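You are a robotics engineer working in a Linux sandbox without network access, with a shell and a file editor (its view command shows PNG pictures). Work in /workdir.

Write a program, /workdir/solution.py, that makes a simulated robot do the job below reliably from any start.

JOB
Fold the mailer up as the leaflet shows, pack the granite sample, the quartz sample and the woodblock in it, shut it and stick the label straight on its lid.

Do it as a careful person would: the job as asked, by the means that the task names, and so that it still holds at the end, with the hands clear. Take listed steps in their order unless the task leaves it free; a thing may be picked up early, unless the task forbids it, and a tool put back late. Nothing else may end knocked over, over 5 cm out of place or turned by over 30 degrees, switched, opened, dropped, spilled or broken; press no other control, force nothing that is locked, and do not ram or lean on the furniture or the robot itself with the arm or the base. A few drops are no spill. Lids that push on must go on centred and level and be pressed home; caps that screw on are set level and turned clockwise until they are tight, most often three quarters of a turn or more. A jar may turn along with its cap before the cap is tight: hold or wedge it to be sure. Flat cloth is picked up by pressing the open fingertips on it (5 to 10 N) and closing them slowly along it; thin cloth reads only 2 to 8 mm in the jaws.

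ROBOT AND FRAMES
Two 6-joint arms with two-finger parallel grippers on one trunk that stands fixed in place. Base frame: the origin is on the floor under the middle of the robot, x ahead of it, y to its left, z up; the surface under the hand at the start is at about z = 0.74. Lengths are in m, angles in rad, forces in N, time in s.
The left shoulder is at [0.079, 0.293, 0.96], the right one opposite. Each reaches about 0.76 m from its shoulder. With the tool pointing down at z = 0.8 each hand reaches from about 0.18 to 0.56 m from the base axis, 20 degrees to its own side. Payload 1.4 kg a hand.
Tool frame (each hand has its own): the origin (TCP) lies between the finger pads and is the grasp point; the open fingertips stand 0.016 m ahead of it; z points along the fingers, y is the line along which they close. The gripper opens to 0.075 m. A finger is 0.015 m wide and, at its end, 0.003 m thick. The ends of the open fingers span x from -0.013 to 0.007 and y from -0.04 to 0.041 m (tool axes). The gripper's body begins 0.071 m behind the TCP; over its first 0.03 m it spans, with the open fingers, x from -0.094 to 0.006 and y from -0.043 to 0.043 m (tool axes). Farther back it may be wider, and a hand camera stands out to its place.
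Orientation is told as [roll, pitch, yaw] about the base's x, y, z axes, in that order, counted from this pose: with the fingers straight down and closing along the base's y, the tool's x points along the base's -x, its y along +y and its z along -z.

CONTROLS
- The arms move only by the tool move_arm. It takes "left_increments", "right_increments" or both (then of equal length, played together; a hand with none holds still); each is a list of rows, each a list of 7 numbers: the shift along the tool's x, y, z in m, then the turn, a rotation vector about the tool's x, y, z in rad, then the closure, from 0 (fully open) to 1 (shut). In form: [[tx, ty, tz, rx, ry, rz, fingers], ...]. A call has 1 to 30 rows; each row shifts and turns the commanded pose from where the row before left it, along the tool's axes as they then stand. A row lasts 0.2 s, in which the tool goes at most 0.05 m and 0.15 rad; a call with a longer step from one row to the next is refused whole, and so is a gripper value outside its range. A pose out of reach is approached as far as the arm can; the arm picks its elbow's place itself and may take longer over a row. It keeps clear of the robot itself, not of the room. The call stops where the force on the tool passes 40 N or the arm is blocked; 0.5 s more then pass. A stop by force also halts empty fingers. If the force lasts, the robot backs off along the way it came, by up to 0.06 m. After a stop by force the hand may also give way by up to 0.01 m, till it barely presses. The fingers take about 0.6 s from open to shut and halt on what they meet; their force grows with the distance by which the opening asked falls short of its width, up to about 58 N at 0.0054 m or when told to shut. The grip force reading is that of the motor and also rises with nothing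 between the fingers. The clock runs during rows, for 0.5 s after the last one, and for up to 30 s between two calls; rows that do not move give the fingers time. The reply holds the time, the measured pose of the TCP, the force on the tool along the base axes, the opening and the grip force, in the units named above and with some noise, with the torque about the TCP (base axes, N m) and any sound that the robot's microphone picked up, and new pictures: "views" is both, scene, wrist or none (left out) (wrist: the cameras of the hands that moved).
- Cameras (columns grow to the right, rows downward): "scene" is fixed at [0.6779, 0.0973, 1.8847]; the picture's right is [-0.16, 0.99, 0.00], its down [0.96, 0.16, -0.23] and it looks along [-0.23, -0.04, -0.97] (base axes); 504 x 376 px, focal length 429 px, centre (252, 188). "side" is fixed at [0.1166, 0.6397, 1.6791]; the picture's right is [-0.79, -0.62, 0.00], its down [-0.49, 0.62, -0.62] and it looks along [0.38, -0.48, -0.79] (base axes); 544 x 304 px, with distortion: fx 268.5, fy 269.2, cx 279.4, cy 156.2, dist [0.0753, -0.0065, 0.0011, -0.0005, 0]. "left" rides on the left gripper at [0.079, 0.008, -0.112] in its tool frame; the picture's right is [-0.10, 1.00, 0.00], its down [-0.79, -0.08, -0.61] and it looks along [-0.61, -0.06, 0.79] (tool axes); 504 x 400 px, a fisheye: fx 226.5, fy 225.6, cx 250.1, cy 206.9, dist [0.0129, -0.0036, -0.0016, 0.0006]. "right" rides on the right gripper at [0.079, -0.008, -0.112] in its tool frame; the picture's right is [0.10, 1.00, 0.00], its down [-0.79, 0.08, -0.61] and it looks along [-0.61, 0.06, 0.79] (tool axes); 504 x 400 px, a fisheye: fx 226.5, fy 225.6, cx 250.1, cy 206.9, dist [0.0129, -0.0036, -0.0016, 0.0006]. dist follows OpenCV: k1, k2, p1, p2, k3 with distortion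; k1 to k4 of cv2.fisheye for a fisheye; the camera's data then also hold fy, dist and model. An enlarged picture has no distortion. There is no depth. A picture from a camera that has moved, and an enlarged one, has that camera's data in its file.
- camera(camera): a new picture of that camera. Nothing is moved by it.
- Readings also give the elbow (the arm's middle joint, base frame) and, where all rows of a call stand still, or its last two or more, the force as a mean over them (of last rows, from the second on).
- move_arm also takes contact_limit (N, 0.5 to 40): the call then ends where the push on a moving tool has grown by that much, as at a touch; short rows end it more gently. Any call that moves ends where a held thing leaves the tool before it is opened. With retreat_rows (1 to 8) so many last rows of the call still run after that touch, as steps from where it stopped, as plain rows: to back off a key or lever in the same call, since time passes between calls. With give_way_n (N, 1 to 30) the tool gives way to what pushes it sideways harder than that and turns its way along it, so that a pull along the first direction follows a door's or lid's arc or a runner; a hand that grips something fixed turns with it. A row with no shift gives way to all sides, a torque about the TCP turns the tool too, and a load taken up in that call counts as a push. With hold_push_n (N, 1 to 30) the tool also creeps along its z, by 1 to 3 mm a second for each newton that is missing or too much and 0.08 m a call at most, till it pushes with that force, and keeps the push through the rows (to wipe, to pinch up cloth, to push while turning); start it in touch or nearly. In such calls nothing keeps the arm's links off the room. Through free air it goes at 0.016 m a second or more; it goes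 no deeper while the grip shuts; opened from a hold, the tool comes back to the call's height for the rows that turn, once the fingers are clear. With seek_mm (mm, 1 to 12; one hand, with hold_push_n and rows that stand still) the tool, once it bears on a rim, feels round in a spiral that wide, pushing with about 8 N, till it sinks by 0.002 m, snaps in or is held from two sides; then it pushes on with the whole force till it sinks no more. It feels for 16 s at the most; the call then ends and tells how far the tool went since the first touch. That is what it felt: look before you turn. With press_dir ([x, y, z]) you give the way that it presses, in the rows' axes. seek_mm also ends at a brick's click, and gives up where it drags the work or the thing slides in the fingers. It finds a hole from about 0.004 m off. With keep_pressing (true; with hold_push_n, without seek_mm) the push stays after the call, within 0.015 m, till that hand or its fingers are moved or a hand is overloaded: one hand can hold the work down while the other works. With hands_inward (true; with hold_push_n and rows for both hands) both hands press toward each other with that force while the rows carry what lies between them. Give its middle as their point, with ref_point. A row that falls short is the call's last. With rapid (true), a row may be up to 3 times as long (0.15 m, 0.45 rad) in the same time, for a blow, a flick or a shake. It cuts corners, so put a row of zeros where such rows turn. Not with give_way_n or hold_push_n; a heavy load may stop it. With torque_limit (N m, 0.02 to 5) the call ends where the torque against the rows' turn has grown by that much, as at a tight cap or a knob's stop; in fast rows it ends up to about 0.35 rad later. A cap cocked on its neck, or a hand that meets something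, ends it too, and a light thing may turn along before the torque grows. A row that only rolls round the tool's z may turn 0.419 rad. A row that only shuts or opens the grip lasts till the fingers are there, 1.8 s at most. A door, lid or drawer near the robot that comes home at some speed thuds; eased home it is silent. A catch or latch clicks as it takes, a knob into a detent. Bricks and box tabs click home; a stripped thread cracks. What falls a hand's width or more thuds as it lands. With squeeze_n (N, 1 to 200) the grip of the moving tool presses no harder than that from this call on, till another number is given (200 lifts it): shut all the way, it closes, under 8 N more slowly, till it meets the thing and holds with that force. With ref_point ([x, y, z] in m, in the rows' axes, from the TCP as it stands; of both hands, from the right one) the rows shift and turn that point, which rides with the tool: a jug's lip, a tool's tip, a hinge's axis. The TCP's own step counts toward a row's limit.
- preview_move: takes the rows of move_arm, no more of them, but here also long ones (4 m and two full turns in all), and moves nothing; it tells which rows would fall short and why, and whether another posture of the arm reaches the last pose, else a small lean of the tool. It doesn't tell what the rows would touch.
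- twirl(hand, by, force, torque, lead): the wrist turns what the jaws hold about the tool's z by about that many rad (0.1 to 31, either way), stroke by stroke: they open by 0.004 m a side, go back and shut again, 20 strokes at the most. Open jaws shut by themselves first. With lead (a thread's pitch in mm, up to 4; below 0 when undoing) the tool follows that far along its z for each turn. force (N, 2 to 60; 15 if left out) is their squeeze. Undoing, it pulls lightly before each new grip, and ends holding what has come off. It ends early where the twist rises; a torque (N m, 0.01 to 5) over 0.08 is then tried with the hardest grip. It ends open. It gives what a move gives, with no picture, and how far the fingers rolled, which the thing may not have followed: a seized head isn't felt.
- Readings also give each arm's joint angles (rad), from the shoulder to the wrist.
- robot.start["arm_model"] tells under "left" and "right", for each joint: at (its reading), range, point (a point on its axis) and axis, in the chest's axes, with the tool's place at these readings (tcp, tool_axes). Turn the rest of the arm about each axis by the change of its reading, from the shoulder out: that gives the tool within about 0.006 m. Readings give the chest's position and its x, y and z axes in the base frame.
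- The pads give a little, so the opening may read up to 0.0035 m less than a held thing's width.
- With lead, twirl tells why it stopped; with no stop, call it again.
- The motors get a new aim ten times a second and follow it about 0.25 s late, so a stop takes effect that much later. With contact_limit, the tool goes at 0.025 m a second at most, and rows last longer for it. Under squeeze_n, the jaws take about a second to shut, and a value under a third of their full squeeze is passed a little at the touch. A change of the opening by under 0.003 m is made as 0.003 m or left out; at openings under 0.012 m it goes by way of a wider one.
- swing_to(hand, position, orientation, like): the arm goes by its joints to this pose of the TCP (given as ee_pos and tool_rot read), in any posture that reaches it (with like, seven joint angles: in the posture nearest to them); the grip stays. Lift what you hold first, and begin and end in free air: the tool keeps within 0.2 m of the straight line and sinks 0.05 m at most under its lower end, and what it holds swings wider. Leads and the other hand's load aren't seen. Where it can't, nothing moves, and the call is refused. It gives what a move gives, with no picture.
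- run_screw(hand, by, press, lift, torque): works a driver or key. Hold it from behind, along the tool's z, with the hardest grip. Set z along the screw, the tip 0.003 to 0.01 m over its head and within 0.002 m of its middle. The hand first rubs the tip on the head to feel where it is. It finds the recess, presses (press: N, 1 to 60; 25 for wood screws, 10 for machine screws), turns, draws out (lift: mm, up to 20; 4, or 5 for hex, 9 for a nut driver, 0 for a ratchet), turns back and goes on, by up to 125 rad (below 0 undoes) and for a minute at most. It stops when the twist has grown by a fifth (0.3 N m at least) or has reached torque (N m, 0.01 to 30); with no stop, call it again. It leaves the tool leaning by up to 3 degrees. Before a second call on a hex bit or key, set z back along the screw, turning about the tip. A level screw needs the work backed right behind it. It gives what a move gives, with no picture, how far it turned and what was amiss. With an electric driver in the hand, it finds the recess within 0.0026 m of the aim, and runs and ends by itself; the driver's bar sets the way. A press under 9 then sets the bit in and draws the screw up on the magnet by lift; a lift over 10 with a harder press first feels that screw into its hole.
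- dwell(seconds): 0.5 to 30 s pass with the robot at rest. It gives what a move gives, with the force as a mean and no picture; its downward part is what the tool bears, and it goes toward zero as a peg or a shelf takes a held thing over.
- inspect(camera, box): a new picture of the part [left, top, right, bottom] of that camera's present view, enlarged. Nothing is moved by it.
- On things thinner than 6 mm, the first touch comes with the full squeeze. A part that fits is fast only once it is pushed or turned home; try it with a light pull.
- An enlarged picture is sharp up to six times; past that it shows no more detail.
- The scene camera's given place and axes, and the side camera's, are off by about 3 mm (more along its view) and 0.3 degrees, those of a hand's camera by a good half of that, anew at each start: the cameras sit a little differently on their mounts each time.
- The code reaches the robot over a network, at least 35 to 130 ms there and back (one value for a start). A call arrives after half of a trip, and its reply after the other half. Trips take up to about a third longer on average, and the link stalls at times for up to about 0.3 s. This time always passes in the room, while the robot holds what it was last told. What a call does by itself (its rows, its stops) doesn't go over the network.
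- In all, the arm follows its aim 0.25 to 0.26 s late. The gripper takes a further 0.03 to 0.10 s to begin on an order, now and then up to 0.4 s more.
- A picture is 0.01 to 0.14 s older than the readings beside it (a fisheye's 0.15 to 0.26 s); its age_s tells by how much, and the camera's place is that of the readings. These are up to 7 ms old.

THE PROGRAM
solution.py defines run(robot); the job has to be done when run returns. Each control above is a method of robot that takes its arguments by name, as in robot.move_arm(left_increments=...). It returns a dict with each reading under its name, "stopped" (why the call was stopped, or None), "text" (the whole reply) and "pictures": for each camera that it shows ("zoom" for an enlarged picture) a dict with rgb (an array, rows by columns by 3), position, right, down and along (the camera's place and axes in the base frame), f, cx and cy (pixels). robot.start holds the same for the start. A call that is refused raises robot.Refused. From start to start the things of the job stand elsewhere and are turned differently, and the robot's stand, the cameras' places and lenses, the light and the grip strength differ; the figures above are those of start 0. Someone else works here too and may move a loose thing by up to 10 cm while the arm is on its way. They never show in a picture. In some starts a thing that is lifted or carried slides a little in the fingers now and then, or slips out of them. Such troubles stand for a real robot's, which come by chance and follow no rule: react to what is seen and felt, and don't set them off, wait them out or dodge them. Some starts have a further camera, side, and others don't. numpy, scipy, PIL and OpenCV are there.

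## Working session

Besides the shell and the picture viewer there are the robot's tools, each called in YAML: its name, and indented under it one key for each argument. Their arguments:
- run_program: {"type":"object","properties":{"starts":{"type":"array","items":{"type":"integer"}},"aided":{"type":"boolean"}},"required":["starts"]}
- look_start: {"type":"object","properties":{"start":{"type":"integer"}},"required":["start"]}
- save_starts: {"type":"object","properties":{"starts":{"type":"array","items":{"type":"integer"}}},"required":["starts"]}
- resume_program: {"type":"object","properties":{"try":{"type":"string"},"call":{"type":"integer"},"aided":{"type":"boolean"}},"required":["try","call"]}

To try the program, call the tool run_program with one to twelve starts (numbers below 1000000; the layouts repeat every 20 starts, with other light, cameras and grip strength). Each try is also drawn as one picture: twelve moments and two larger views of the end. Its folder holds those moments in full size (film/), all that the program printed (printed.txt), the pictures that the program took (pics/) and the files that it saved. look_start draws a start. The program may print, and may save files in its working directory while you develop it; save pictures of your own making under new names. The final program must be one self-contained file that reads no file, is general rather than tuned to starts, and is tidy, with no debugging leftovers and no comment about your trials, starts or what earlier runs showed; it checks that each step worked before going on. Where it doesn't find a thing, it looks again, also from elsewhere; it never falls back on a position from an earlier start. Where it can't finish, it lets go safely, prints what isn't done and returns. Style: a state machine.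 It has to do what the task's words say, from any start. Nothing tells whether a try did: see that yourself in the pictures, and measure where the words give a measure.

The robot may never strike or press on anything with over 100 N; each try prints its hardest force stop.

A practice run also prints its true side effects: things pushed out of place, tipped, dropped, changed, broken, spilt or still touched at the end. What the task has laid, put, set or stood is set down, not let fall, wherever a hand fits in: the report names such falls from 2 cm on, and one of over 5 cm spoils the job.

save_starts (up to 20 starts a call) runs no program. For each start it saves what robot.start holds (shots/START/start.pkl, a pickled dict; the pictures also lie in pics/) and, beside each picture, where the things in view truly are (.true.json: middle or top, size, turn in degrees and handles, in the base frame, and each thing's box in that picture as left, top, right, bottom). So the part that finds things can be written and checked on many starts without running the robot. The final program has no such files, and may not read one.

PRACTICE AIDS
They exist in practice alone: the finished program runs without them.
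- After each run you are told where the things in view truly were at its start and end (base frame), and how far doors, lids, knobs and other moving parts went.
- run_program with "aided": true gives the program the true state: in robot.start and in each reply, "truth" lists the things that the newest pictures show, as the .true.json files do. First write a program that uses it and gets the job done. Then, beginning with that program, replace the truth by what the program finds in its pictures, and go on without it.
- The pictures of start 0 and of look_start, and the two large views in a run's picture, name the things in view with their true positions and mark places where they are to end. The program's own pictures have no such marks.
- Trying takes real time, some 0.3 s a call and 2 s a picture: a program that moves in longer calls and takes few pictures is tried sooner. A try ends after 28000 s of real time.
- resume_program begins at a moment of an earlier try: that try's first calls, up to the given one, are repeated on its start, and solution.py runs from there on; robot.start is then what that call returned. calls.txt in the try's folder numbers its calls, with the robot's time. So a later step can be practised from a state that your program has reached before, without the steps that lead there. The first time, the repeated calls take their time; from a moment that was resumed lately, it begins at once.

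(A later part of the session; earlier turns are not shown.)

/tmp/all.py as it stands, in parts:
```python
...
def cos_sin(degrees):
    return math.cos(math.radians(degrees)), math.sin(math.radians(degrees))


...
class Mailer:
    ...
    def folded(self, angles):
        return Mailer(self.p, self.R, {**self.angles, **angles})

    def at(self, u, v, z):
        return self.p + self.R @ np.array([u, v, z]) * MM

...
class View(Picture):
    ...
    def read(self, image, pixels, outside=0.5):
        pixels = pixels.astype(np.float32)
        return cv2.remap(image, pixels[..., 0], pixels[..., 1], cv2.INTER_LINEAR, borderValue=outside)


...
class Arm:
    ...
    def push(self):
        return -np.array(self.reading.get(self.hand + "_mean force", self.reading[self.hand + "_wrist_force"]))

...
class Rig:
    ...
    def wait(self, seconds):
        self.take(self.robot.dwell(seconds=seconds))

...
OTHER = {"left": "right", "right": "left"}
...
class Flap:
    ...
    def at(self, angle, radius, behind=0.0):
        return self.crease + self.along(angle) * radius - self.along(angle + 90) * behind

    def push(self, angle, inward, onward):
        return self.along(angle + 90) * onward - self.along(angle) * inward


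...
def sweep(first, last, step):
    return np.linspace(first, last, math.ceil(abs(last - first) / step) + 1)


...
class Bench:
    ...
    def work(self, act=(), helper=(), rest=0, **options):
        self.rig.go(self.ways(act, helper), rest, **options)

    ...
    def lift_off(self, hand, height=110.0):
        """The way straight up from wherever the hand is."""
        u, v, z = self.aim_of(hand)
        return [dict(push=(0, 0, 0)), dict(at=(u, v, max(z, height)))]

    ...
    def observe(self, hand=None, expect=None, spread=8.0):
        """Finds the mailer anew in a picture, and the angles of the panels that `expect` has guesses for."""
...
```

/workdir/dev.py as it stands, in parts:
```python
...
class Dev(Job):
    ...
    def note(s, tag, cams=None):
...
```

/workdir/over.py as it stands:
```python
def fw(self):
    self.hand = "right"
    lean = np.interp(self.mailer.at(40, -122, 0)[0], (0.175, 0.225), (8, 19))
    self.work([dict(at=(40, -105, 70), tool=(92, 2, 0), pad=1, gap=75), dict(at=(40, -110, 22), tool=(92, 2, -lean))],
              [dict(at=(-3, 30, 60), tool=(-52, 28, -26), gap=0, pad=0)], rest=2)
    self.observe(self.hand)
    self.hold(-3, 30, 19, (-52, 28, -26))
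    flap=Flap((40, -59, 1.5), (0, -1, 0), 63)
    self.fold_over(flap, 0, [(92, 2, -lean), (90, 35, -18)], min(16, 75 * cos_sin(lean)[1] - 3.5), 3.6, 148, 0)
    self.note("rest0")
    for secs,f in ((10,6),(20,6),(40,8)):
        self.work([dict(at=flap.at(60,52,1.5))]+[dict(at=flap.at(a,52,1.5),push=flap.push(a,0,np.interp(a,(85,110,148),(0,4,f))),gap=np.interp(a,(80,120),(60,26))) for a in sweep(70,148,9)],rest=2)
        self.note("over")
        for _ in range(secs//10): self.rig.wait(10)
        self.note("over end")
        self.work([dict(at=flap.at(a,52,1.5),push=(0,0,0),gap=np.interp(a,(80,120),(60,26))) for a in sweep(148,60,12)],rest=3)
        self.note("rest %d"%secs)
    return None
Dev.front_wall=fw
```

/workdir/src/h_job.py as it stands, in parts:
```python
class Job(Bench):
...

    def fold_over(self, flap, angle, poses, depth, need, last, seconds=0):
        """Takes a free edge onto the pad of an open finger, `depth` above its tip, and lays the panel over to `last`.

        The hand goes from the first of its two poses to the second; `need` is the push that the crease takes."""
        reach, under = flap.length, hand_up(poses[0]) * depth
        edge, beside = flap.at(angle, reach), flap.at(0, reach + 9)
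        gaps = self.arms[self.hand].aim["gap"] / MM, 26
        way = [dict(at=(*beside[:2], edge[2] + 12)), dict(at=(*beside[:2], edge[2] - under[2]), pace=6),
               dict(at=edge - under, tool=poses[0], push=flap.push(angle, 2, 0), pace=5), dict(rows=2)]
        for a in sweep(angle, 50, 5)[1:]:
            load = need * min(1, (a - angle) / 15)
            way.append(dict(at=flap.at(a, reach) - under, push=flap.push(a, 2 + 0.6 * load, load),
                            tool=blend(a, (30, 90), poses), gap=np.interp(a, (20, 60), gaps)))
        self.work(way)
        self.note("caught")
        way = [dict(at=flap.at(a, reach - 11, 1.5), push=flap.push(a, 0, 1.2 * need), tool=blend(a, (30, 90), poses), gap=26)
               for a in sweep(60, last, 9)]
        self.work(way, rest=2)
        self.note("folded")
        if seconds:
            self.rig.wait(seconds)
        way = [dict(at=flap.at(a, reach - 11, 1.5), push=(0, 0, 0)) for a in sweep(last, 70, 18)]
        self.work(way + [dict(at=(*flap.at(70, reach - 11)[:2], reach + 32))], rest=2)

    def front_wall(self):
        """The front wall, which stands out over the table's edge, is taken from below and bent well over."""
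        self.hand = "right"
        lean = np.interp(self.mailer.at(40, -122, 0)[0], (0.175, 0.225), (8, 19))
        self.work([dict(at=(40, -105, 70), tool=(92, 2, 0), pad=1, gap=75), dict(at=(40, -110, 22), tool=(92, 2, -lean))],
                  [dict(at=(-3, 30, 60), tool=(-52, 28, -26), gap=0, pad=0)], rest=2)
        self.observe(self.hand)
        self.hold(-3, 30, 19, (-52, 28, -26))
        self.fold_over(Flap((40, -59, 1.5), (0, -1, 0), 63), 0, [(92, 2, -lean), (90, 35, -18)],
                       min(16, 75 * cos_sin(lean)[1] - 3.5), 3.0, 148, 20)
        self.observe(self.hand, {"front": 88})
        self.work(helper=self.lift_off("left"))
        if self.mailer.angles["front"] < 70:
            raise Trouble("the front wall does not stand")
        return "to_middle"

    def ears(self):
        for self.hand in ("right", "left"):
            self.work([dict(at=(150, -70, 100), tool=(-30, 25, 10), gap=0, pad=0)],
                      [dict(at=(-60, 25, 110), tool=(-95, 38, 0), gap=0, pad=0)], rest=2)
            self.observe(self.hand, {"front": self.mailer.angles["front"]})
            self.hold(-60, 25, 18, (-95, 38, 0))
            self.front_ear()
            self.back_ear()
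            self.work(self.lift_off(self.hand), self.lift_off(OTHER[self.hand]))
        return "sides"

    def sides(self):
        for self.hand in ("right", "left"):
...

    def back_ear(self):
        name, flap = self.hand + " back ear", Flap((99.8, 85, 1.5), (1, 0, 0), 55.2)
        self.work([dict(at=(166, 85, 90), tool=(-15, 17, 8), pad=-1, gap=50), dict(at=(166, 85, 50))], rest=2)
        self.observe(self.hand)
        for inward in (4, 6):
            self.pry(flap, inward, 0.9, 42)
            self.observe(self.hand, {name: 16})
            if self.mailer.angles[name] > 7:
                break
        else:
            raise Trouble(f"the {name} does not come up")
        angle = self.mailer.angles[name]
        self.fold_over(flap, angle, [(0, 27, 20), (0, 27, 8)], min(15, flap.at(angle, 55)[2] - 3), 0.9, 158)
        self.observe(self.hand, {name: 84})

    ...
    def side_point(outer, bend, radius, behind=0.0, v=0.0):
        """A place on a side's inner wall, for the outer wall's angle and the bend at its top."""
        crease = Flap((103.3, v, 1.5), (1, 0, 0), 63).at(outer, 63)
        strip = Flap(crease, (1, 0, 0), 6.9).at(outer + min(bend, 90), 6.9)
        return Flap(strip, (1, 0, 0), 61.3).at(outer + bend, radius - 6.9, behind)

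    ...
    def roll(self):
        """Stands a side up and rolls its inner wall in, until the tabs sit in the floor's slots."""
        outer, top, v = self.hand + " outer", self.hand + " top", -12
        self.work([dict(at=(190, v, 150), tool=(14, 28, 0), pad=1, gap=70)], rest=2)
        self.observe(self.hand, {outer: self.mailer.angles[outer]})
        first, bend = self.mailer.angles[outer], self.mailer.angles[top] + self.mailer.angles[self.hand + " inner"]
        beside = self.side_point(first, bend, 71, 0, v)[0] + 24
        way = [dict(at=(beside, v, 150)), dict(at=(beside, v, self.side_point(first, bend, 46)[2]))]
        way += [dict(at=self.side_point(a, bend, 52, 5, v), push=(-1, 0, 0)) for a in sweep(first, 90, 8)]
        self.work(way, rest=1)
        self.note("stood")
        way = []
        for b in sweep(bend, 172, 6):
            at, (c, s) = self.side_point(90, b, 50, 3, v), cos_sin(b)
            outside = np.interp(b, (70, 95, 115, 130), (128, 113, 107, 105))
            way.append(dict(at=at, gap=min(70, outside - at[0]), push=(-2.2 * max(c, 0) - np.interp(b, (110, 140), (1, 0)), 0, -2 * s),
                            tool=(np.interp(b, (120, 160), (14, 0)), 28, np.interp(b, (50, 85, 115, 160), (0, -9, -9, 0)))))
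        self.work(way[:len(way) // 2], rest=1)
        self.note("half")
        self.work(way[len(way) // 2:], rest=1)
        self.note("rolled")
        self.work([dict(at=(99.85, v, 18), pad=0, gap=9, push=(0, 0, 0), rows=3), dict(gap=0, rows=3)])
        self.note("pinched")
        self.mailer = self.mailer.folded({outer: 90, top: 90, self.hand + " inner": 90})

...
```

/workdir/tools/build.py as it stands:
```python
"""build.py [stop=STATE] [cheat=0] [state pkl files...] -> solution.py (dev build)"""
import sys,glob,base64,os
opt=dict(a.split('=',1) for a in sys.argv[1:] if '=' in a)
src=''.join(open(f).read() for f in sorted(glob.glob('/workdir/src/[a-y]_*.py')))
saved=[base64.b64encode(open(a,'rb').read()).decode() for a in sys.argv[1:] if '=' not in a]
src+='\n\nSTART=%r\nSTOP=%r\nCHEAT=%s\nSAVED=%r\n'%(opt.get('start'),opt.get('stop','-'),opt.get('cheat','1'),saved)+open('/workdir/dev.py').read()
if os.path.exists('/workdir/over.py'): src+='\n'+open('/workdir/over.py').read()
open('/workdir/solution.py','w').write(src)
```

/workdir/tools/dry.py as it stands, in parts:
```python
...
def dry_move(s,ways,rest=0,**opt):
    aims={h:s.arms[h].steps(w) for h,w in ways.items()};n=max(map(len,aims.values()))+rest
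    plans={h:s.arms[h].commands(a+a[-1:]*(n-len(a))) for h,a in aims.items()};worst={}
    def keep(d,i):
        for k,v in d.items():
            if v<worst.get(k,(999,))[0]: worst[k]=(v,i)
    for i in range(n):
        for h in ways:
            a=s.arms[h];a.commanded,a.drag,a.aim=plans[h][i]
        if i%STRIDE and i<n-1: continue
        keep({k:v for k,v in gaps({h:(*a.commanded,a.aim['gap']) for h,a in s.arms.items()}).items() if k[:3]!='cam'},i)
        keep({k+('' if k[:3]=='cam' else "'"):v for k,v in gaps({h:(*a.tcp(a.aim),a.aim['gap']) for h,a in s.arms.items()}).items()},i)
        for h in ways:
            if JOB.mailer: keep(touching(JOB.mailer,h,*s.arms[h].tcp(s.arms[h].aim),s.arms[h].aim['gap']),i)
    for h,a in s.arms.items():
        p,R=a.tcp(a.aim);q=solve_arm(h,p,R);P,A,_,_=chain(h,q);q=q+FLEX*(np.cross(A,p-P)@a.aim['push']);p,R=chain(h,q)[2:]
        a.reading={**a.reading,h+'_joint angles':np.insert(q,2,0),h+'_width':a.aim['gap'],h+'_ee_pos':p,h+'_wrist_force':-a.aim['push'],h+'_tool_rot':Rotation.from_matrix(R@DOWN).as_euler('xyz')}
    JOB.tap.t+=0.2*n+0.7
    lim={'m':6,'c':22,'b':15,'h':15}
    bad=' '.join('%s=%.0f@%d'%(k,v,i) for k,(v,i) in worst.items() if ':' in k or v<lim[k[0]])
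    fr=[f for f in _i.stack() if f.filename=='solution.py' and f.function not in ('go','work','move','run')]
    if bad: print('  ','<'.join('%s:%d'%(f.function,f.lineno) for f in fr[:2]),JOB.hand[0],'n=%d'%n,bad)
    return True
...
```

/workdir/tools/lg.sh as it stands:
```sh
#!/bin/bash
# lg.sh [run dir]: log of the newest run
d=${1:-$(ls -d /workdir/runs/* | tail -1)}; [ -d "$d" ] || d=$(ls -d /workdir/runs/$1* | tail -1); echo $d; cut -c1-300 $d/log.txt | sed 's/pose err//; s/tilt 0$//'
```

resume_program:
  try: "025_start2"
  call: 198
  aided: true

```text
start 2: the program ran to its end; ended at 363 s after 21 calls; force stops 0; side effects: sample box right front ear is still touched; sample box right back ear is still touched; picture: runs/029_start2/film.png
truly, at the start (base frame, m): mailer middle [0.415, 0.061, 0.741], turned -70.0 degrees; granite sample middle [0.54, 0.474, 0.749], turned 45.0 degrees; mailer inside top [0.418, 0.063, 0.743], turned -70.0 degrees; quartz sample middle [0.612, 0.324, 0.749], turned 15.0 degrees; woodblock middle [0.342, -0.261, 0.749], turned -23.0 degrees; label middle [0.596, -0.253, 0.815], turned -88.0 degrees; mailer right front ear middle [0.373, -0.088, 0.741], turned to -0.0 degrees (shut 90.0, open 0.0); mailer front wall middle [0.33, 0.031, 0.741], turned to 0.0 degrees (shut 90.0, open 0.0); mailer right outer wall middle [0.46, -0.066, 0.741], turned to -0.0 degrees (shut 90.0, open 0.0); mailer right wall top middle [0.472, -0.099, 0.741], turned to 0.0 degrees (shut 90.0, open 0.0); mailer right inner wall middle [0.484, -0.131, 0.741], turned to 0.0 degrees (shut 90.0, open 0.0); mailer right back ear middle [0.541, -0.027, 0.741], turned to 0.0 degrees (shut 90.0, open 0.0); mailer left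 front ear middle [0.288, 0.15, 0.741], turned to -0.0 degrees (shut 90.0, open 0.0); mailer back wall middle [0.5, 0.092, 0.741], turned to -0.0 degrees (shut 90.0, open 0.0); mailer left inner wall middle [0.345, 0.253, 0.741], turned to 0.0 degrees (shut 90.0, open 0.0); mailer left outer wall middle [0.369, 0.188, 0.741], turned to -0.0 degrees (shut 90.0, open 0.0)
truly, at the end (base frame, m): mailer middle [0.398, 0.059, 0.741], turned -90.0 degrees; granite sample middle [0.54, 0.474, 0.749], turned 45.0 degrees; mailer inside top [0.402, 0.059, 0.743], turned -90.0 degrees; quartz sample middle [0.612, 0.324, 0.749], turned 15.0 degrees; woodblock middle [0.342, -0.261, 0.749], turned -23.0 degrees; label middle [0.596, -0.253, 0.815], turned -88.0 degrees; mailer right outer wall middle [0.397, -0.068, 0.763], turned to 42.3 degrees (shut 90.0, open 0.0); mailer right back ear middle [0.431, -0.042, 0.772], turned to 86.6 degrees (shut 90.0, open 0.0); mailer right front ear middle [0.356, -0.044, 0.777], turned to 82.7 degrees (shut 90.0, open 0.0); mailer right wall top middle [0.397, -0.093, 0.787], turned to 13.9 degrees (shut 90.0, open 0.0); mailer right inner wall middle [0.396, -0.111, 0.816], turned to 1.2 degrees (shut 90.0, open 0.0); mailer right lid wing middle [0.459, -0.057, 0.863], turned to 0.1 degrees (shut 90.0, open 0.0); mailer back wall middle [0.458, 0.059, 0.773], turned to 88.3 degrees (shut 90.0, open 0.0); mailer front wall middle [0.331, 0.06, 0.772], turned to 75.8 degrees (shut 90.0, open 0.0); mailer lid middle [0.46, 0.059, 0.862], turned to 0.1 degrees (shut 90.0, open 0.0); mailer left front ear middle [0.357, 0.162, 0.777], turned to 85.4 degrees (shut 90.0, open 0.0)
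truly, parts that move: mailer right front ear turns from 90 (shut) to 0 (open) degrees: -0 at the start, -0 to 82.8 on the way, 82.7 at the end; mailer front wall turns from 90 (shut) to 0 (open) degrees: 0 at the start, 0 to 75.8 on the way, 75.8 at the end; mailer right outer wall turns from 90 (shut) to 0 (open) degrees: -0 at the start, -0 to 42.5 on the way, 42.3 at the end; mailer right wall top turns from 90 (shut) to 0 (open) degrees: 0 at the start, 0 to 13.9 on the way, 13.9 at the end; mailer right inner wall turns from 90 (shut) to 0 (open) degrees: 0 at the start, 0 to 1.3 on the way, 1.2 at the end; mailer right back ear turns from 90 (shut) to 0 (open) degrees: 0 at the start, 0 to 87.2 on the way, 86.6 at the end; mailer left front ear turns from 90 (shut) to 0 (open) degrees: -0 at the start, -0 to 85.4 on the way, 85.4 at the end; mailer back wall turns from 90 (shut) to 0 (open) degrees: -0 at the start, -0 to 88.5 on the way, 88.3 at the end
```

resume_program:
  try: "021_start2"
  call: 97
  aided: true

```text
start 2: the program ran to its end; ended at 235 s after 32 calls; force stops 0; side effects: sample box is still touched; picture: runs/030_start2/film.png
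truly, at the start (base frame, m): mailer middle [0.415, 0.061, 0.741], turned -70.0 degrees; granite sample middle [0.54, 0.474, 0.749], turned 45.0 degrees; mailer inside top [0.418, 0.063, 0.743], turned -70.0 degrees; quartz sample middle [0.612, 0.324, 0.749], turned 15.0 degrees; woodblock middle [0.342, -0.261, 0.749], turned -23.0 degrees; label middle [0.596, -0.253, 0.815], turned -88.0 degrees; mailer right front ear middle [0.373, -0.088, 0.741], turned to -0.0 degrees (shut 90.0, open 0.0); mailer front wall middle [0.33, 0.031, 0.741], turned to 0.0 degrees (shut 90.0, open 0.0); mailer right outer wall middle [0.46, -0.066, 0.741], turned to -0.0 degrees (shut 90.0, open 0.0); mailer right wall top middle [0.472, -0.099, 0.741], turned to 0.0 degrees (shut 90.0, open 0.0); mailer right inner wall middle [0.484, -0.131, 0.741], turned to 0.0 degrees (shut 90.0, open 0.0); mailer right back ear middle [0.541, -0.027, 0.741], turned to 0.0 degrees (shut 90.0, open 0.0); mailer left front ear middle [0.288, 0.15, 0.741], turned to -0.0 degrees (shut 90.0, open 0.0); mailer back wall middle [0.5, 0.092, 0.741], turned to -0.0 degrees (shut 90.0, open 0.0); mailer left inner wall middle [0.345, 0.253, 0.741], turned to 0.0 degrees (shut 90.0, open 0.0); mailer left outer wall middle [0.369, 0.188, 0.741], turned to -0.0 degrees (shut 90.0, open 0.0)
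truly, at the end (base frame, m): mailer middle [0.356, 0.059, 0.741], turned -87.0 degrees; granite sample middle [0.54, 0.474, 0.749], turned 45.0 degrees; mailer inside top [0.36, 0.06, 0.743], turned -87.0 degrees; quartz sample middle [0.612, 0.324, 0.749], turned 15.0 degrees; woodblock middle [0.342, -0.261, 0.749], turned -23.0 degrees; label middle [0.596, -0.253, 0.815], turned -88.0 degrees; mailer front wall middle [0.295, 0.056, 0.773], turned to 86.3 degrees (shut 90.0, open 0.0); mailer back wall middle [0.447, 0.064, 0.742], turned to 0.0 degrees (shut 90.0, open 0.0); mailer right front ear middle [0.297, -0.069, 0.771], turned to -9.9 degrees (shut 90.0, open 0.0); mailer left outer wall middle [0.35, 0.194, 0.742], turned to 0.1 degrees (shut 90.0, open 0.0); mailer left back ear middle [0.439, 0.19, 0.742], turned to 0.0 degrees (shut 90.0, open 0.0); mailer right outer wall middle [0.363, -0.075, 0.742], turned to 0.0 degrees (shut 90.0, open 0.0); mailer left front ear middle [0.285, 0.182, 0.771], turned to -9.9 degrees (shut 90.0, open 0.0); mailer right wall top middle [0.364, -0.11, 0.742], turned to 0.1 degrees (shut 90.0, open 0.0); mailer lid middle [0.536, 0.068, 0.742], turned to -0.0 degrees (shut 90.0, open 0.0); mailer left wall top middle [0.348, 0.229, 0.742], turned to 0.3 degrees (shut 90.0, open 0.0)
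truly, parts that move: mailer right front ear turns from 90 (shut) to 0 (open) degrees: -0 at the start, -22.9 to 0.1 on the way, -9.9 at the end; mailer front wall turns from 90 (shut) to 0 (open) degrees: 0 at the start, 0 to 144.6 on the way, 86.3 at the end; mailer right outer wall turns from 90 (shut) to 0 (open) degrees: -0 at the start, -0 to 0.3 on the way, 0 at the end; mailer right wall top turns from 90 (shut) to 0 (open) degrees: 0 at the start, 0 to 0.5 on the way, 0.1 at the end; mailer right inner wall turns from 90 (shut) to 0 (open) degrees: 0 at the start, 0 to 0 on the way, -0 at the end; mailer right back ear turns from 90 (shut) to 0 (open) degrees: 0 at the start, 0 to 0.4 on the way, 0.4 at the end; mailer left front ear turns from 90 (shut) to 0 (open) degrees: -0 at the start, -22.9 to 0.1 on the way, -9.9 at the end; mailer back wall turns from 90 (shut) to 0 (open) degrees: -0 at the start, -0 to 0.1 on the way, 0 at the end
```

```bash
cd /workdir; tools/lg.sh 029; tools/lg.sh 030 | sed 's/l \[-3 30.*| fr/| fr/'
```

```text
/workdir/runs/029_start2
== back_wall #198 t337
  look #200 right n=259 rbe 85/85  [0.5 2.2 0.4] -0.4 
hold l [ 45 -15   4] d[ 0 -2  2] F[  0   1 -22] w0.0/44
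gripped #204 t348 r [104 105  41] d[1 1 0] F[0 0 0] w2.9/7 l [ 45 -15   4] d[ 0 -3  1] F[  1   1 -22] w0.0/44 | fron=75 lfe=85 rfe=83 rbe=83 ro=42 rt=14 ri=1 |  [-0.5  1.2  0.4] -0.4 
cranked #206 t351 r [108  78  58] d[ 1 -4  0] F[ 0 -5  0] w2.9/5 l [ 45 -15   4] d[2 0 3] F[  1   4 -24] w0.0/44 | fron=75 back=31 lfe=85 rfe=83 rbe=79 ro=42 rt=14 ri=1 |  [-0.5  1.2  0.4] -0.4 
cranked #208 t353 r [108  51  60] d[ 1 -6 -1] F[ 0 -5 -1] w2.9/5 l [ 45 -15   4] d[ 2 -1  3] F[  0   4 -23] w0.0/44 | fron=75 back=55 lfe=85 rfe=83 rbe=78 ro=42 rt=14 ri=1 |  [-0.5  1.2  0.4] -0.4 
cranked #210 t355 r [105  31  53] d[ 0 -2  1] F[ 1 -4 -2] w2.9/5 l [ 45 -15   4] d[2 0 3] F[  1   2 -24] w0.0/44 | fron=75 back=70 lfe=85 rfe=83 rbe=83 ro=42 rt=14 ri=1 |  [-0.5  1.2  0.4] -0.4 
cranked #212 t357 r [101  17  41] d[ 1 -4 -1] F[ 0 -2 -4] w2.9/5 l [ 45 -15   4] d[ 1 -1  2] F[  2   2 -23] w0.0/44 | fron=75 back=86 lfe=85 rfe=83 rbe=87 ro=42 rt=14 ri=1 |  [-0.5  1.2  0.4] -0.4 
pressed #214 t359 r [101  17  41] d[ 1 -4 -2] F[ -1   0 -11] w2.9/5 l [ 45 -15   4] d[ 1 -4  1] F[  2   1 -24] w0.0/43 | fron=76 back=88 lfe=85 rfe=83 rbe=87 ro=42 rt=14 ri=1 |  [-0.5  1.2  0.4] -0.4 
held #216 t362 r [101  17  41] d[ 1 -4 -2] F[  0  -1 -10] w2.9/5 | fron=76 back=88 lfe=85 rfe=83 rbe=87 ro=42 rt=14 ri=1 |  [-0.5  1.2  0.4] -0.4 
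/workdir/runs/030_start2
== front_wall #97 t122
  look #99 right n=231   [-2.1 -0.3  0.3] 0.9 
hold l [-3 30  5] d[-1 -2  1] F[ -1   0 -21] w0.0/40
caught #102 t134 r [ 39 -94  35] d[-1  5 -3] F[2 2 4] w38.8/2 | fron=47 |  [-3.2 -6.3  1.3] -2.1 
folded #104 t137 r [ 40 -16  30] d[-4  2  9] F[-2  4 -8] w25.8/0 | fron=138 lfe=-6 rfe=-6 |  [-3.2 -6.3  1.3] -2.1 
rest0 #106 t140 r [ 40 -77  95] d[-1  0  2] F[0 0 1] w25.8/0 | fron=72 |  [-3.2 -6.3  1.3] -2.1 
over #108 t143 r [ 40 -16  30] d[0 7 8] F[ -3   5 -10] w26.4/0 | fron=141 lfe=-13 rfe=-13 |  [-3.2 -6.3  1.3] -2.1 
over end #110 t154 r [ 40 -16  30] d[0 8 8] F[-2  4 -8] w26.4/0 | fron=142 lfe=-14 rfe=-14 |  [-3.2 -6.3  1.3] -2.1 
rest 10 #112 t157 r [ 40 -86  46] d[-1 -2  0] F[1 0 0] w58.3/0 | fron=84 |  [-3.2 -6.3  1.3] -2.1 
over #114 t160 r [ 40 -16  30] d[-3  6  9] F[-2  4 -8] w26.2/1 | fron=140 lfe=-10 rfe=-10 |  [-3.2 -6.3  1.3] -2.1 
over end #117 t182 r [ 40 -16  30] d[-4  7  9] F[-1  4 -7] w26.2/0 | fron=141 lfe=-12 rfe=-12 |  [-3.2 -6.3  1.3] -2.1 
rest 20 #119 t185 r [ 40 -86  46] d[ 0 -1 -1] F[0 0 0] w61.2/0 | fron=84 |  [-3.2 -6.3  1.3] -2.1 
over #121 t188 r [ 40 -16  30] d[ 0 10  9] F[ -3   5 -11] w26.2/0 | fron=143 lfe=-17 rfe=-17 |  [-3.2 -6.3  1.3] -2.1 
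over end #126 t231 r [ 40 -16  30] d[ 0 11  7] F[-1  4 -8] w26.2/1 | fron=145 lfe=-23 rfe=-23 |  [-3.2 -6.3  1.3] -2.1 
rest 40 #128 t234 r [ 40 -86  46] d[ 0 -2  0] F[ 0 -1  0] w58.3/0 | fron=86 lfe=-10 rfe=-10 |  [-3.2 -6.3  1.3] -2.1 
```

```bash
cd /workdir; rm over.py
python - <<'E'
s=open('src/h_job.py').read()
a=s.index("        way = []\n        for b in sweep(bend, 172, 6):");b=s.index("        self.mailer = self.mailer.folded({outer: 90, top: 90")
s=s[:a]+'''
        def finger(b):
            at, (c, s) = self.side_point(90, b, np.interp(b, (85, 135), (49, 58)), 3, v), cos_sin(b)
            return dict(at=at, gap=min(75, np.interp(b, (125, 160), (125, 107)) - at[0]), push=(-1.6 * c, 0, -1.6 * s),
                        tool=(np.interp(b, (120, 160), (14, 0)), 28, np.interp(b, (50, 85, 115, 160), (0, -9, -9, 0))))

        for begin, end in ((bend, 90), (95, 130), (135, 172)):
            self.work([finger(b) for b in sweep(begin, end, 6)], rest=1)
            self.note("rolling")
        self.work([dict(at=(99.85, v, 15), pad=0, gap=9, push=(0, 0, 0), rows=3), dict(gap=0, rows=3)], squeeze_n=200)
        self.note("pinched")
'''+s[b:]
s=s.replace('''            self.back_ear()
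            self.work(self.lift_off(self.hand), self.lift_off(OTHER[self.hand]))
''','''            self.back_ear()
            if self.hand == "left":
                self.nudge_front()
            self.work(self.lift_off(self.hand), self.lift_off(OTHER[self.hand]))
''')
s=s.replace('''    def back_ear(self):''','''    def nudge_front(self):
        """Folding its ears leaves the front wall leaning out; it is held upright for a while."""
        self.work([dict(at=(30, -95, 95), tool=(-25, 30, 0), gap=0, pad=0), dict(at=(30, -95, 45)),
                   dict(at=(30, -67, 45), push=(0, 1.2, 0), pace=4)], rest=2)
        self.note("nudged")
        self.rig.wait(10)
        self.work([dict(at=(30, -90, 45), push=(0, 0, 0), pace=4), dict(at=(30, -90, 90)), dict(at=(100, -60, 100))], rest=2)
        self.observe(self.hand, {"front": 86})

    def back_ear(self):''')
s=s.replace("min(16, 75 * cos_sin(lean)[1] - 3.5), 3.0, 148, 20)","min(16, 75 * cos_sin(lean)[1] - 3.5), 3.5, 148, 7.5)")
s=s.replace("def fold_over(self, flap, angle, poses, depth, need, last, seconds=0):","def fold_over(self, flap, angle, poses, depth, need, last, press=0.0):")
s=s.replace('''        if seconds:
            self.rig.wait(seconds)
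''','''        if press:
            self.work([dict(push=flap.push(last, 0, press), rows=3)])
            self.rig.wait(15)
''')
s=s.replace("way = [dict(at=flap.at(a, reach - 11, 1.5), push=(0, 0, 0)) for a in sweep(last, 70, 18)]","way = [dict(at=flap.at(a, reach - 11, 1.5), push=(0, 0, 0), gap=np.interp(a, (80, 120), (45, 26)))\n               for a in sweep(last, 70, 16)]")
open('src/h_job.py','w').write(s)
E
python tools/build.py runs/021_start2/state_097_front_wall.pkl;  python tools/dry.py ears 0.395,0.11 fron:85 | cut -c1-150
```

```text
-- 0.395,0.11
   front_ear:988<ears:961 r n=38 r:rfe=-8@12
   fold_over:926<back_ear:1015 r n=18 r:rbe=-3@12
   front_ear:988<ears:961 l n=39 l:lfe=-8@14
   fold_over:926<back_ear:1015 l n=18 l:lbe=-3@12
   nudge_front:996<ears:964 l n=18 l:fron=-4@16
   nudge_front:1000<ears:964 l n=13 l:fron=-4@0
ears 2 s
   fold_over:926<side:1032 r n=27 r:ri=-4@6 r:rt=-4@6 r:ro=-4@8
   fold_over:926<side:1032 l n=27 l:li=-4@6 l:lt=-4@6 l:lo=-4@8
sides 61 s
   back_wall:1060 r n=7 r:rbe=-2@4
   back_wall:1065 r n=9 r:rbe=-4@4
   back_wall:1065 r n=7 r:rbe=-2@0
   back_wall:1076 r n=11 hh'=13@4 l:lid=-3@0 l:tuck=3@0
back_wall 23 s
   roll:1089<first_side:1106 l n=12 l:li=-4@4
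   roll:1098<first_side:1106 l n=9 l:lo=1@8 l:lfe=-2@6
   roll:1100<first_side:1106 l n=6 l:lfe=-8@5 l:lo=1@0
   first_side:1107 l n=2 l:lfe=-8@0 l:lo=-5@0 l:lt=-5@0 l:li=-5@0
   first_side:1108 l n=9 r:rbe=-3@0
first_side 19 s
   roll:1089<second_side:1114 r n=12 r:ri=-4@4
   roll:1098<second_side:1114 r n=9 r:ro=1@8 r:rfe=-2@8
   roll:1100<second_side:1114 r n=6 r:rfe=-8@5 r:ro=1@0
   second_side:1115 r n=10 r:rfe=-4@0 r:ro=0@0 r:rt=0@0 r:ri=0@0 l:lfe=-4@0 l:lo=0@0 l:lt=0@0 l:li=0@0
second_side 18 s
```

resume_program:
  try: "021_start2"
  call: 97
  aided: true

```text
start 2: the program ran to its end; ended at 264 s after 66 calls; force stops 0; side effects: sample box is still touched; picture: runs/031_start2/film.png
truly, at the start (base frame, m): mailer middle [0.415, 0.061, 0.741], turned -70.0 degrees; granite sample middle [0.54, 0.474, 0.749], turned 45.0 degrees; mailer inside top [0.418, 0.063, 0.743], turned -70.0 degrees; quartz sample middle [0.612, 0.324, 0.749], turned 15.0 degrees; woodblock middle [0.342, -0.261, 0.749], turned -23.0 degrees; label middle [0.596, -0.253, 0.815], turned -88.0 degrees; mailer right front ear middle [0.373, -0.088, 0.741], turned to -0.0 degrees (shut 90.0, open 0.0); mailer front wall middle [0.33, 0.031, 0.741], turned to 0.0 degrees (shut 90.0, open 0.0); mailer right outer wall middle [0.46, -0.066, 0.741], turned to -0.0 degrees (shut 90.0, open 0.0); mailer right wall top middle [0.472, -0.099, 0.741], turned to 0.0 degrees (shut 90.0, open 0.0); mailer right inner wall middle [0.484, -0.131, 0.741], turned to 0.0 degrees (shut 90.0, open 0.0); mailer right back ear middle [0.541, -0.027, 0.741], turned to 0.0 degrees (shut 90.0, open 0.0); mailer left front ear middle [0.288, 0.15, 0.741], turned to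 -0.0 degrees (shut 90.0, open 0.0); mailer back wall middle [0.5, 0.092, 0.741], turned to -0.0 degrees (shut 90.0, open 0.0); mailer left inner wall middle [0.345, 0.253, 0.741], turned to 0.0 degrees (shut 90.0, open 0.0); mailer left outer wall middle [0.369, 0.188, 0.741], turned to -0.0 degrees (shut 90.0, open 0.0)
truly, at the end (base frame, m): mailer middle [0.391, 0.058, 0.741], turned -89.0 degrees; granite sample middle [0.54, 0.474, 0.749], turned 45.0 degrees; mailer inside top [0.395, 0.058, 0.743], turned -89.0 degrees; quartz sample middle [0.612, 0.324, 0.749], turned 15.0 degrees; woodblock middle [0.342, -0.261, 0.749], turned -23.0 degrees; label middle [0.596, -0.253, 0.815], turned -88.0 degrees; mailer front wall middle [0.326, 0.057, 0.772], turned to 78.0 degrees (shut 90.0, open 0.0); mailer right outer wall middle [0.394, -0.077, 0.742], turned to 0.0 degrees (shut 90.0, open 0.0); mailer right front ear middle [0.354, -0.045, 0.776], turned to 83.7 degrees (shut 90.0, open 0.0); mailer right back ear middle [0.483, -0.042, 0.768], turned to 85.8 degrees (shut 90.0, open 0.0); mailer back wall middle [0.482, 0.06, 0.741], turned to 0.0 degrees (shut 90.0, open 0.0); mailer right wall top middle [0.395, -0.112, 0.742], turned to 0.2 degrees (shut 90.0, open 0.0); mailer left front ear middle [0.349, 0.159, 0.776], turned to 85.0 degrees (shut 90.0, open 0.0); mailer right inner wall middle [0.396, -0.146, 0.742], turned to -0.1 degrees (shut 90.0, open 0.0); mailer right lid wing middle [0.574, -0.053, 0.742], turned to 0.1 degrees (shut 90.0, open 0.0); mailer left outer wall middle [0.388, 0.193, 0.742], turned to 0.0 degrees (shut 90.0, open 0.0)
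truly, parts that move: mailer right front ear turns from 90 (shut) to 0 (open) degrees: -0 at the start, -14.8 to 157.9 on the way, 83.7 at the end; mailer front wall turns from 90 (shut) to 0 (open) degrees: 0 at the start, 0 to 142 on the way, 78 at the end; mailer right outer wall turns from 90 (shut) to 0 (open) degrees: -0 at the start, -0 to 0.3 on the way, 0 at the end; mailer right wall top turns from 90 (shut) to 0 (open) degrees: 0 at the start, 0 to 0.5 on the way, 0.2 at the end; mailer right inner wall turns from 90 (shut) to 0 (open) degrees: 0 at the start, -0.1 to 0 on the way, -0.1 at the end; mailer right back ear turns from 90 (shut) to 0 (open) degrees: 0 at the start, 0 to 163.1 on the way, 85.8 at the end; mailer left front ear turns from 90 (shut) to 0 (open) degrees: -0 at the start, -14.8 to 160.6 on the way, 85 at the end; mailer back wall turns from 90 (shut) to 0 (open) degrees: -0 at the start, -0 to 0.1 on the way, 0 at the end
FAILED in ears a move was stopped on its way
```

```bash
cd /workdir; tools/lg.sh | grep -v "^hold\|^slid" | sed 's/ [lr] \[-[56][0-9] .*| \(fr\|lf\)/ | \1/' | cut -c1-230
```

```text
/workdir/runs/031_start2
== front_wall #97 t122
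  look #99 right n=230   [-2.  -0.1  0.4] 0.8 
caught #102 t134 r [ 39 -94  35] d[-2  5 -2] F[3 2 3] w38.8/2 l [-3 30  5] d[0 3 1] F[ -1  -1 -21] w0.0/39 | fron=48 |  [-3.  -5.1  1.4] -1.2 
folded #104 t137 r [ 40 -16  30] d[-3  1  8] F[-3  5 -7] w25.8/1 l [-3 30  5] d[0 2 1] F[  0   0 -20] w0.0/39 | fron=138 lfe=-7 rfe=-7 |  [-3.  -5.1  1.4] -1.2 
  look #108 right n=282 fron 88/85  [-2.3 -0.6  2. ] 0.4 
== to_middle #110 t160
  look #115 right n=358   [ 0.9 -0.6 -0.8] 0.4 
== ears #116 t170
  look #118 right n=401 fron 85/84  [-0.6  1.2 -0.9] 0.5 
ear folded #122 t186 r [ 63 -41  20] d[-1 -5  0] F[-1  0 -1] w0.0/44 | fron=79 rfe=158 |  [-0.6  1.2  0.1] 0.5 
  look #124 right n=408 fron 82/79 rfe 82/84  [-0.1  1.8 -0.1] 0.3 
  look #126 right n=256   [ 0.8  1.5 -0.3] 0.4 
pried #129 t201 r [141  85  37] d[ 3 -2 -1] F[-3 -1 -1] w50.2/1 | fron=79 rbe=38 |  [ 0.8  1.5 -0.3] 0.4 
  look #131 right n=265 rbe 14/14  [0.4 1.2 0.3] 0.5 
caught #133 t207 r [131  90  34] d[-7 -4 -1] F[-1 -1  0] w31.7/0 | fron=79 rbe=60 |  [0.4 1.2 0.3] 0.5 
folded #135 t211 r [59 85 19] d[-2 -1 -1] F[-1  1 -2] w25.8/0 | fron=79 rbe=163 |  [0.4 1.2 0.3] 0.5 
  look #137 right n=262 rbe 84/86  [-0.9  1.7  0.5] 0.4 
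  look #140 left n=364 fron 82/79  [-0.9  0.1 -1. ] 0.5 
ear folded #144 t233 l [ 63 -42  22] d[ 0 -4  0] F[-1 -1  0] w0.0/39 | fron=78 lfe=161 rfe=84 rbe=86 |  [-0.9  0.1 -1. ] 0.5 
  look #146 left n=374 fron 80/78 lfe 82/85  [-1.2  1.4 -0.4] 0.7 
  look #148 left n=226   [-1.8  0.8 -0.5] 0.5 
pried #151 t248 l [141  85  37] d[ 3 -2 -1] F[-4  1 -2] w50.0/2 | fron=78 lbe=39 rfe=84 rbe=86 |  [-1.8  0.8 -0.5] 0.5 
  look #153 left n=246 lbe 14/15  [-1.6  1.3 -0.1] 0.6 
caught #155 t254 l [131  90  33] d[-8 -5 -3] F[-1  2  0] w31.7/0 | fron=78 lbe=61 rfe=84 rbe=86 |  [-1.6  1.3 -0.1] 0.6 
folded #157 t258 l [59 85 19] d[-1  0 -1] F[-1  0 -1] w25.8/0 | fron=78 lbe=162 rfe=84 rbe=86 |  [-1.6  1.3 -0.1] 0.6 
  look #159 left n=228 lbe 84/86  [-0.6  1.  -0.1] 0.5 
   TEXT #160 left hand out of reach, approached as far as the arm can: row 10 (row 10: the arm would meet the robot's body; short by 0.018 m and 0.0 rad)
TROUBLE a move was stopped on its way
failed #161 t264 l [ 29 -97  58] d[0 0 0] F[-1  1  0] w0.0/38 | fron=78 lfe=85 rfe=84 rbe=86 |  [-0.6  1.  -0.1] 0.5 
```

```bash
cd /workdir; python - <<'E'
s=open('src/h_job.py').read()
a=s.index("        self.work([dict(at=(30, -95, 95)");b=s.index('        self.observe(self.hand, {"front": 86})')
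s=s[:a]+'''        self.work([dict(at=(60, -92, 95), tool=(35, 20, 0), gap=0, pad=0), dict(at=(60, -92, 45)),
                   dict(at=(60, -70, 45), push=(0, 1.2, 0), pace=4)], rest=2)
        self.note("nudged")
        self.rig.wait(10)
        self.work([dict(at=(60, -90, 45), push=(0, 0, 0), pace=4), dict(at=(60, -90, 90)), dict(at=(130, -70, 100))], rest=2)
'''+s[b:]
open('src/h_job.py','w').write(s)
s=open('tools/dry.py').read()
s=s.replace("lim={'m':6,'c':22,'b':15,'h':15}","lim={'m':6,'c':22,'b':28,'h':15}")
open('tools/dry.py','w').write(s)
E
python tools/build.py runs/031_start2/state_116_ears.pkl;  python tools/dry.py ears 0.39,0.11 0.39,-0.03 fron:85 | cut -c1-150 | grep "body\|hh\|nudge\| m[lr]"
```

```text
   nudge_front:996<ears:964 l n=16 l:fron=-5@14
   nudge_front:1000<ears:964 l n=12 l:fron=-4@0
   back_wall:1076 r n=11 hh'=13@4 l:lid=-3@0 l:tuck=3@0
   nudge_front:996<ears:964 l n=16 l:fron=-5@14
   nudge_front:1000<ears:964 l n=12 l:fron=-4@0
   back_wall:1076 r n=11 hh'=13@4 l:lid=-3@0
```

resume_program:
  try: "031_start2"
  call: 116
  aided: true

```text
start 2: the program ran to its end; ended at 410 s after 135 calls; force stops 0; side effects: sample box right side is still touched; sample box right inner is still touched; sample box left side is still touched; sample box left inner is still touched; picture: runs/032_start2/film.png
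truly, at the start (base frame, m): mailer middle [0.415, 0.061, 0.741], turned -70.0 degrees; granite sample middle [0.54, 0.474, 0.749], turned 45.0 degrees; mailer inside top [0.418, 0.063, 0.743], turned -70.0 degrees; quartz sample middle [0.612, 0.324, 0.749], turned 15.0 degrees; woodblock middle [0.342, -0.261, 0.749], turned -23.0 degrees; label middle [0.596, -0.253, 0.815], turned -88.0 degrees; mailer right front ear middle [0.373, -0.088, 0.741], turned to -0.0 degrees (shut 90.0, open 0.0); mailer front wall middle [0.33, 0.031, 0.741], turned to 0.0 degrees (shut 90.0, open 0.0); mailer right outer wall middle [0.46, -0.066, 0.741], turned to -0.0 degrees (shut 90.0, open 0.0); mailer right wall top middle [0.472, -0.099, 0.741], turned to 0.0 degrees (shut 90.0, open 0.0); mailer right inner wall middle [0.484, -0.131, 0.741], turned to 0.0 degrees (shut 90.0, open 0.0); mailer right back ear middle [0.541, -0.027, 0.741], turned to 0.0 degrees (shut 90.0, open 0.0); mailer left front ear middle [0.288, 0.15, 0.741], turned to -0.0 degrees (shut 90.0, open 0.0); mailer back wall middle [0.5, 0.092, 0.741], turned to -0.0 degrees (shut 90.0, open 0.0); mailer left inner wall middle [0.345, 0.253, 0.741], turned to 0.0 degrees (shut 90.0, open 0.0); mailer left outer wall middle [0.369, 0.188, 0.741], turned to -0.0 degrees (shut 90.0, open 0.0)
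truly, at the end (base frame, m): mailer middle [0.395, 0.058, 0.742], turned -89.0 degrees; granite sample middle [0.54, 0.474, 0.749], turned 45.0 degrees; mailer inside top [0.399, 0.058, 0.744], turned -89.0 degrees; quartz sample middle [0.612, 0.324, 0.749], turned 15.0 degrees; woodblock middle [0.342, -0.261, 0.749], turned -23.0 degrees; label middle [0.596, -0.253, 0.815], turned -88.0 degrees; mailer left front ear middle [0.359, 0.158, 0.774], turned to 89.6 degrees (shut 90.0, open 0.0); mailer right front ear middle [0.361, -0.042, 0.774], turned to 89.6 degrees (shut 90.0, open 0.0); mailer left outer wall middle [0.394, 0.161, 0.774], turned to 89.9 degrees (shut 90.0, open 0.0); mailer left inner wall middle [0.394, 0.155, 0.777], turned to 109.7 degrees (shut 90.0, open 0.0); mailer right outer wall middle [0.396, -0.045, 0.774], turned to 89.9 degrees (shut 90.0, open 0.0); mailer right inner wall middle [0.396, -0.039, 0.777], turned to 109.9 degrees (shut 90.0, open 0.0); mailer left wall top middle [0.393, 0.158, 0.807], turned to 70.4 degrees (shut 90.0, open 0.0); mailer right wall top middle [0.396, -0.042, 0.807], turned to 70.1 degrees (shut 90.0, open 0.0); mailer left back ear middle [0.43, 0.158, 0.776], turned to 89.6 degrees (shut 90.0, open 0.0); mailer right back ear middle [0.432, -0.042, 0.776], turned to 89.6 degrees (shut 90.0, open 0.0)
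truly, parts that move: mailer right front ear turns from 90 (shut) to 0 (open) degrees: -0 at the start, -14.8 to 157.3 on the way, 89.6 at the end; mailer front wall turns from 90 (shut) to 0 (open) degrees: 0 at the start, 0 to 142 on the way, 85.4 at the end; mailer right outer wall turns from 90 (shut) to 0 (open) degrees: -0 at the start, -0 to 90.3 on the way, 89.9 at the end; mailer right wall top turns from 90 (shut) to 0 (open) degrees: 0 at the start, 0 to 87.4 on the way, 70.1 at the end; mailer right inner wall turns from 90 (shut) to 0 (open) degrees: 0 at the start, -1.6 to 109.9 on the way, 109.9 at the end; mailer right back ear turns from 90 (shut) to 0 (open) degrees: 0 at the start, 0 to 162.9 on the way, 89.6 at the end; mailer left front ear turns from 90 (shut) to 0 (open) degrees: -0 at the start, -14.8 to 159.1 on the way, 89.6 at the end; mailer back wall turns from 90 (shut) to 0 (open) degrees: -0 at the start, -0 to 88.3 on the way, 82.8 at the end
FAILED in second_side a move was stopped on its way
```

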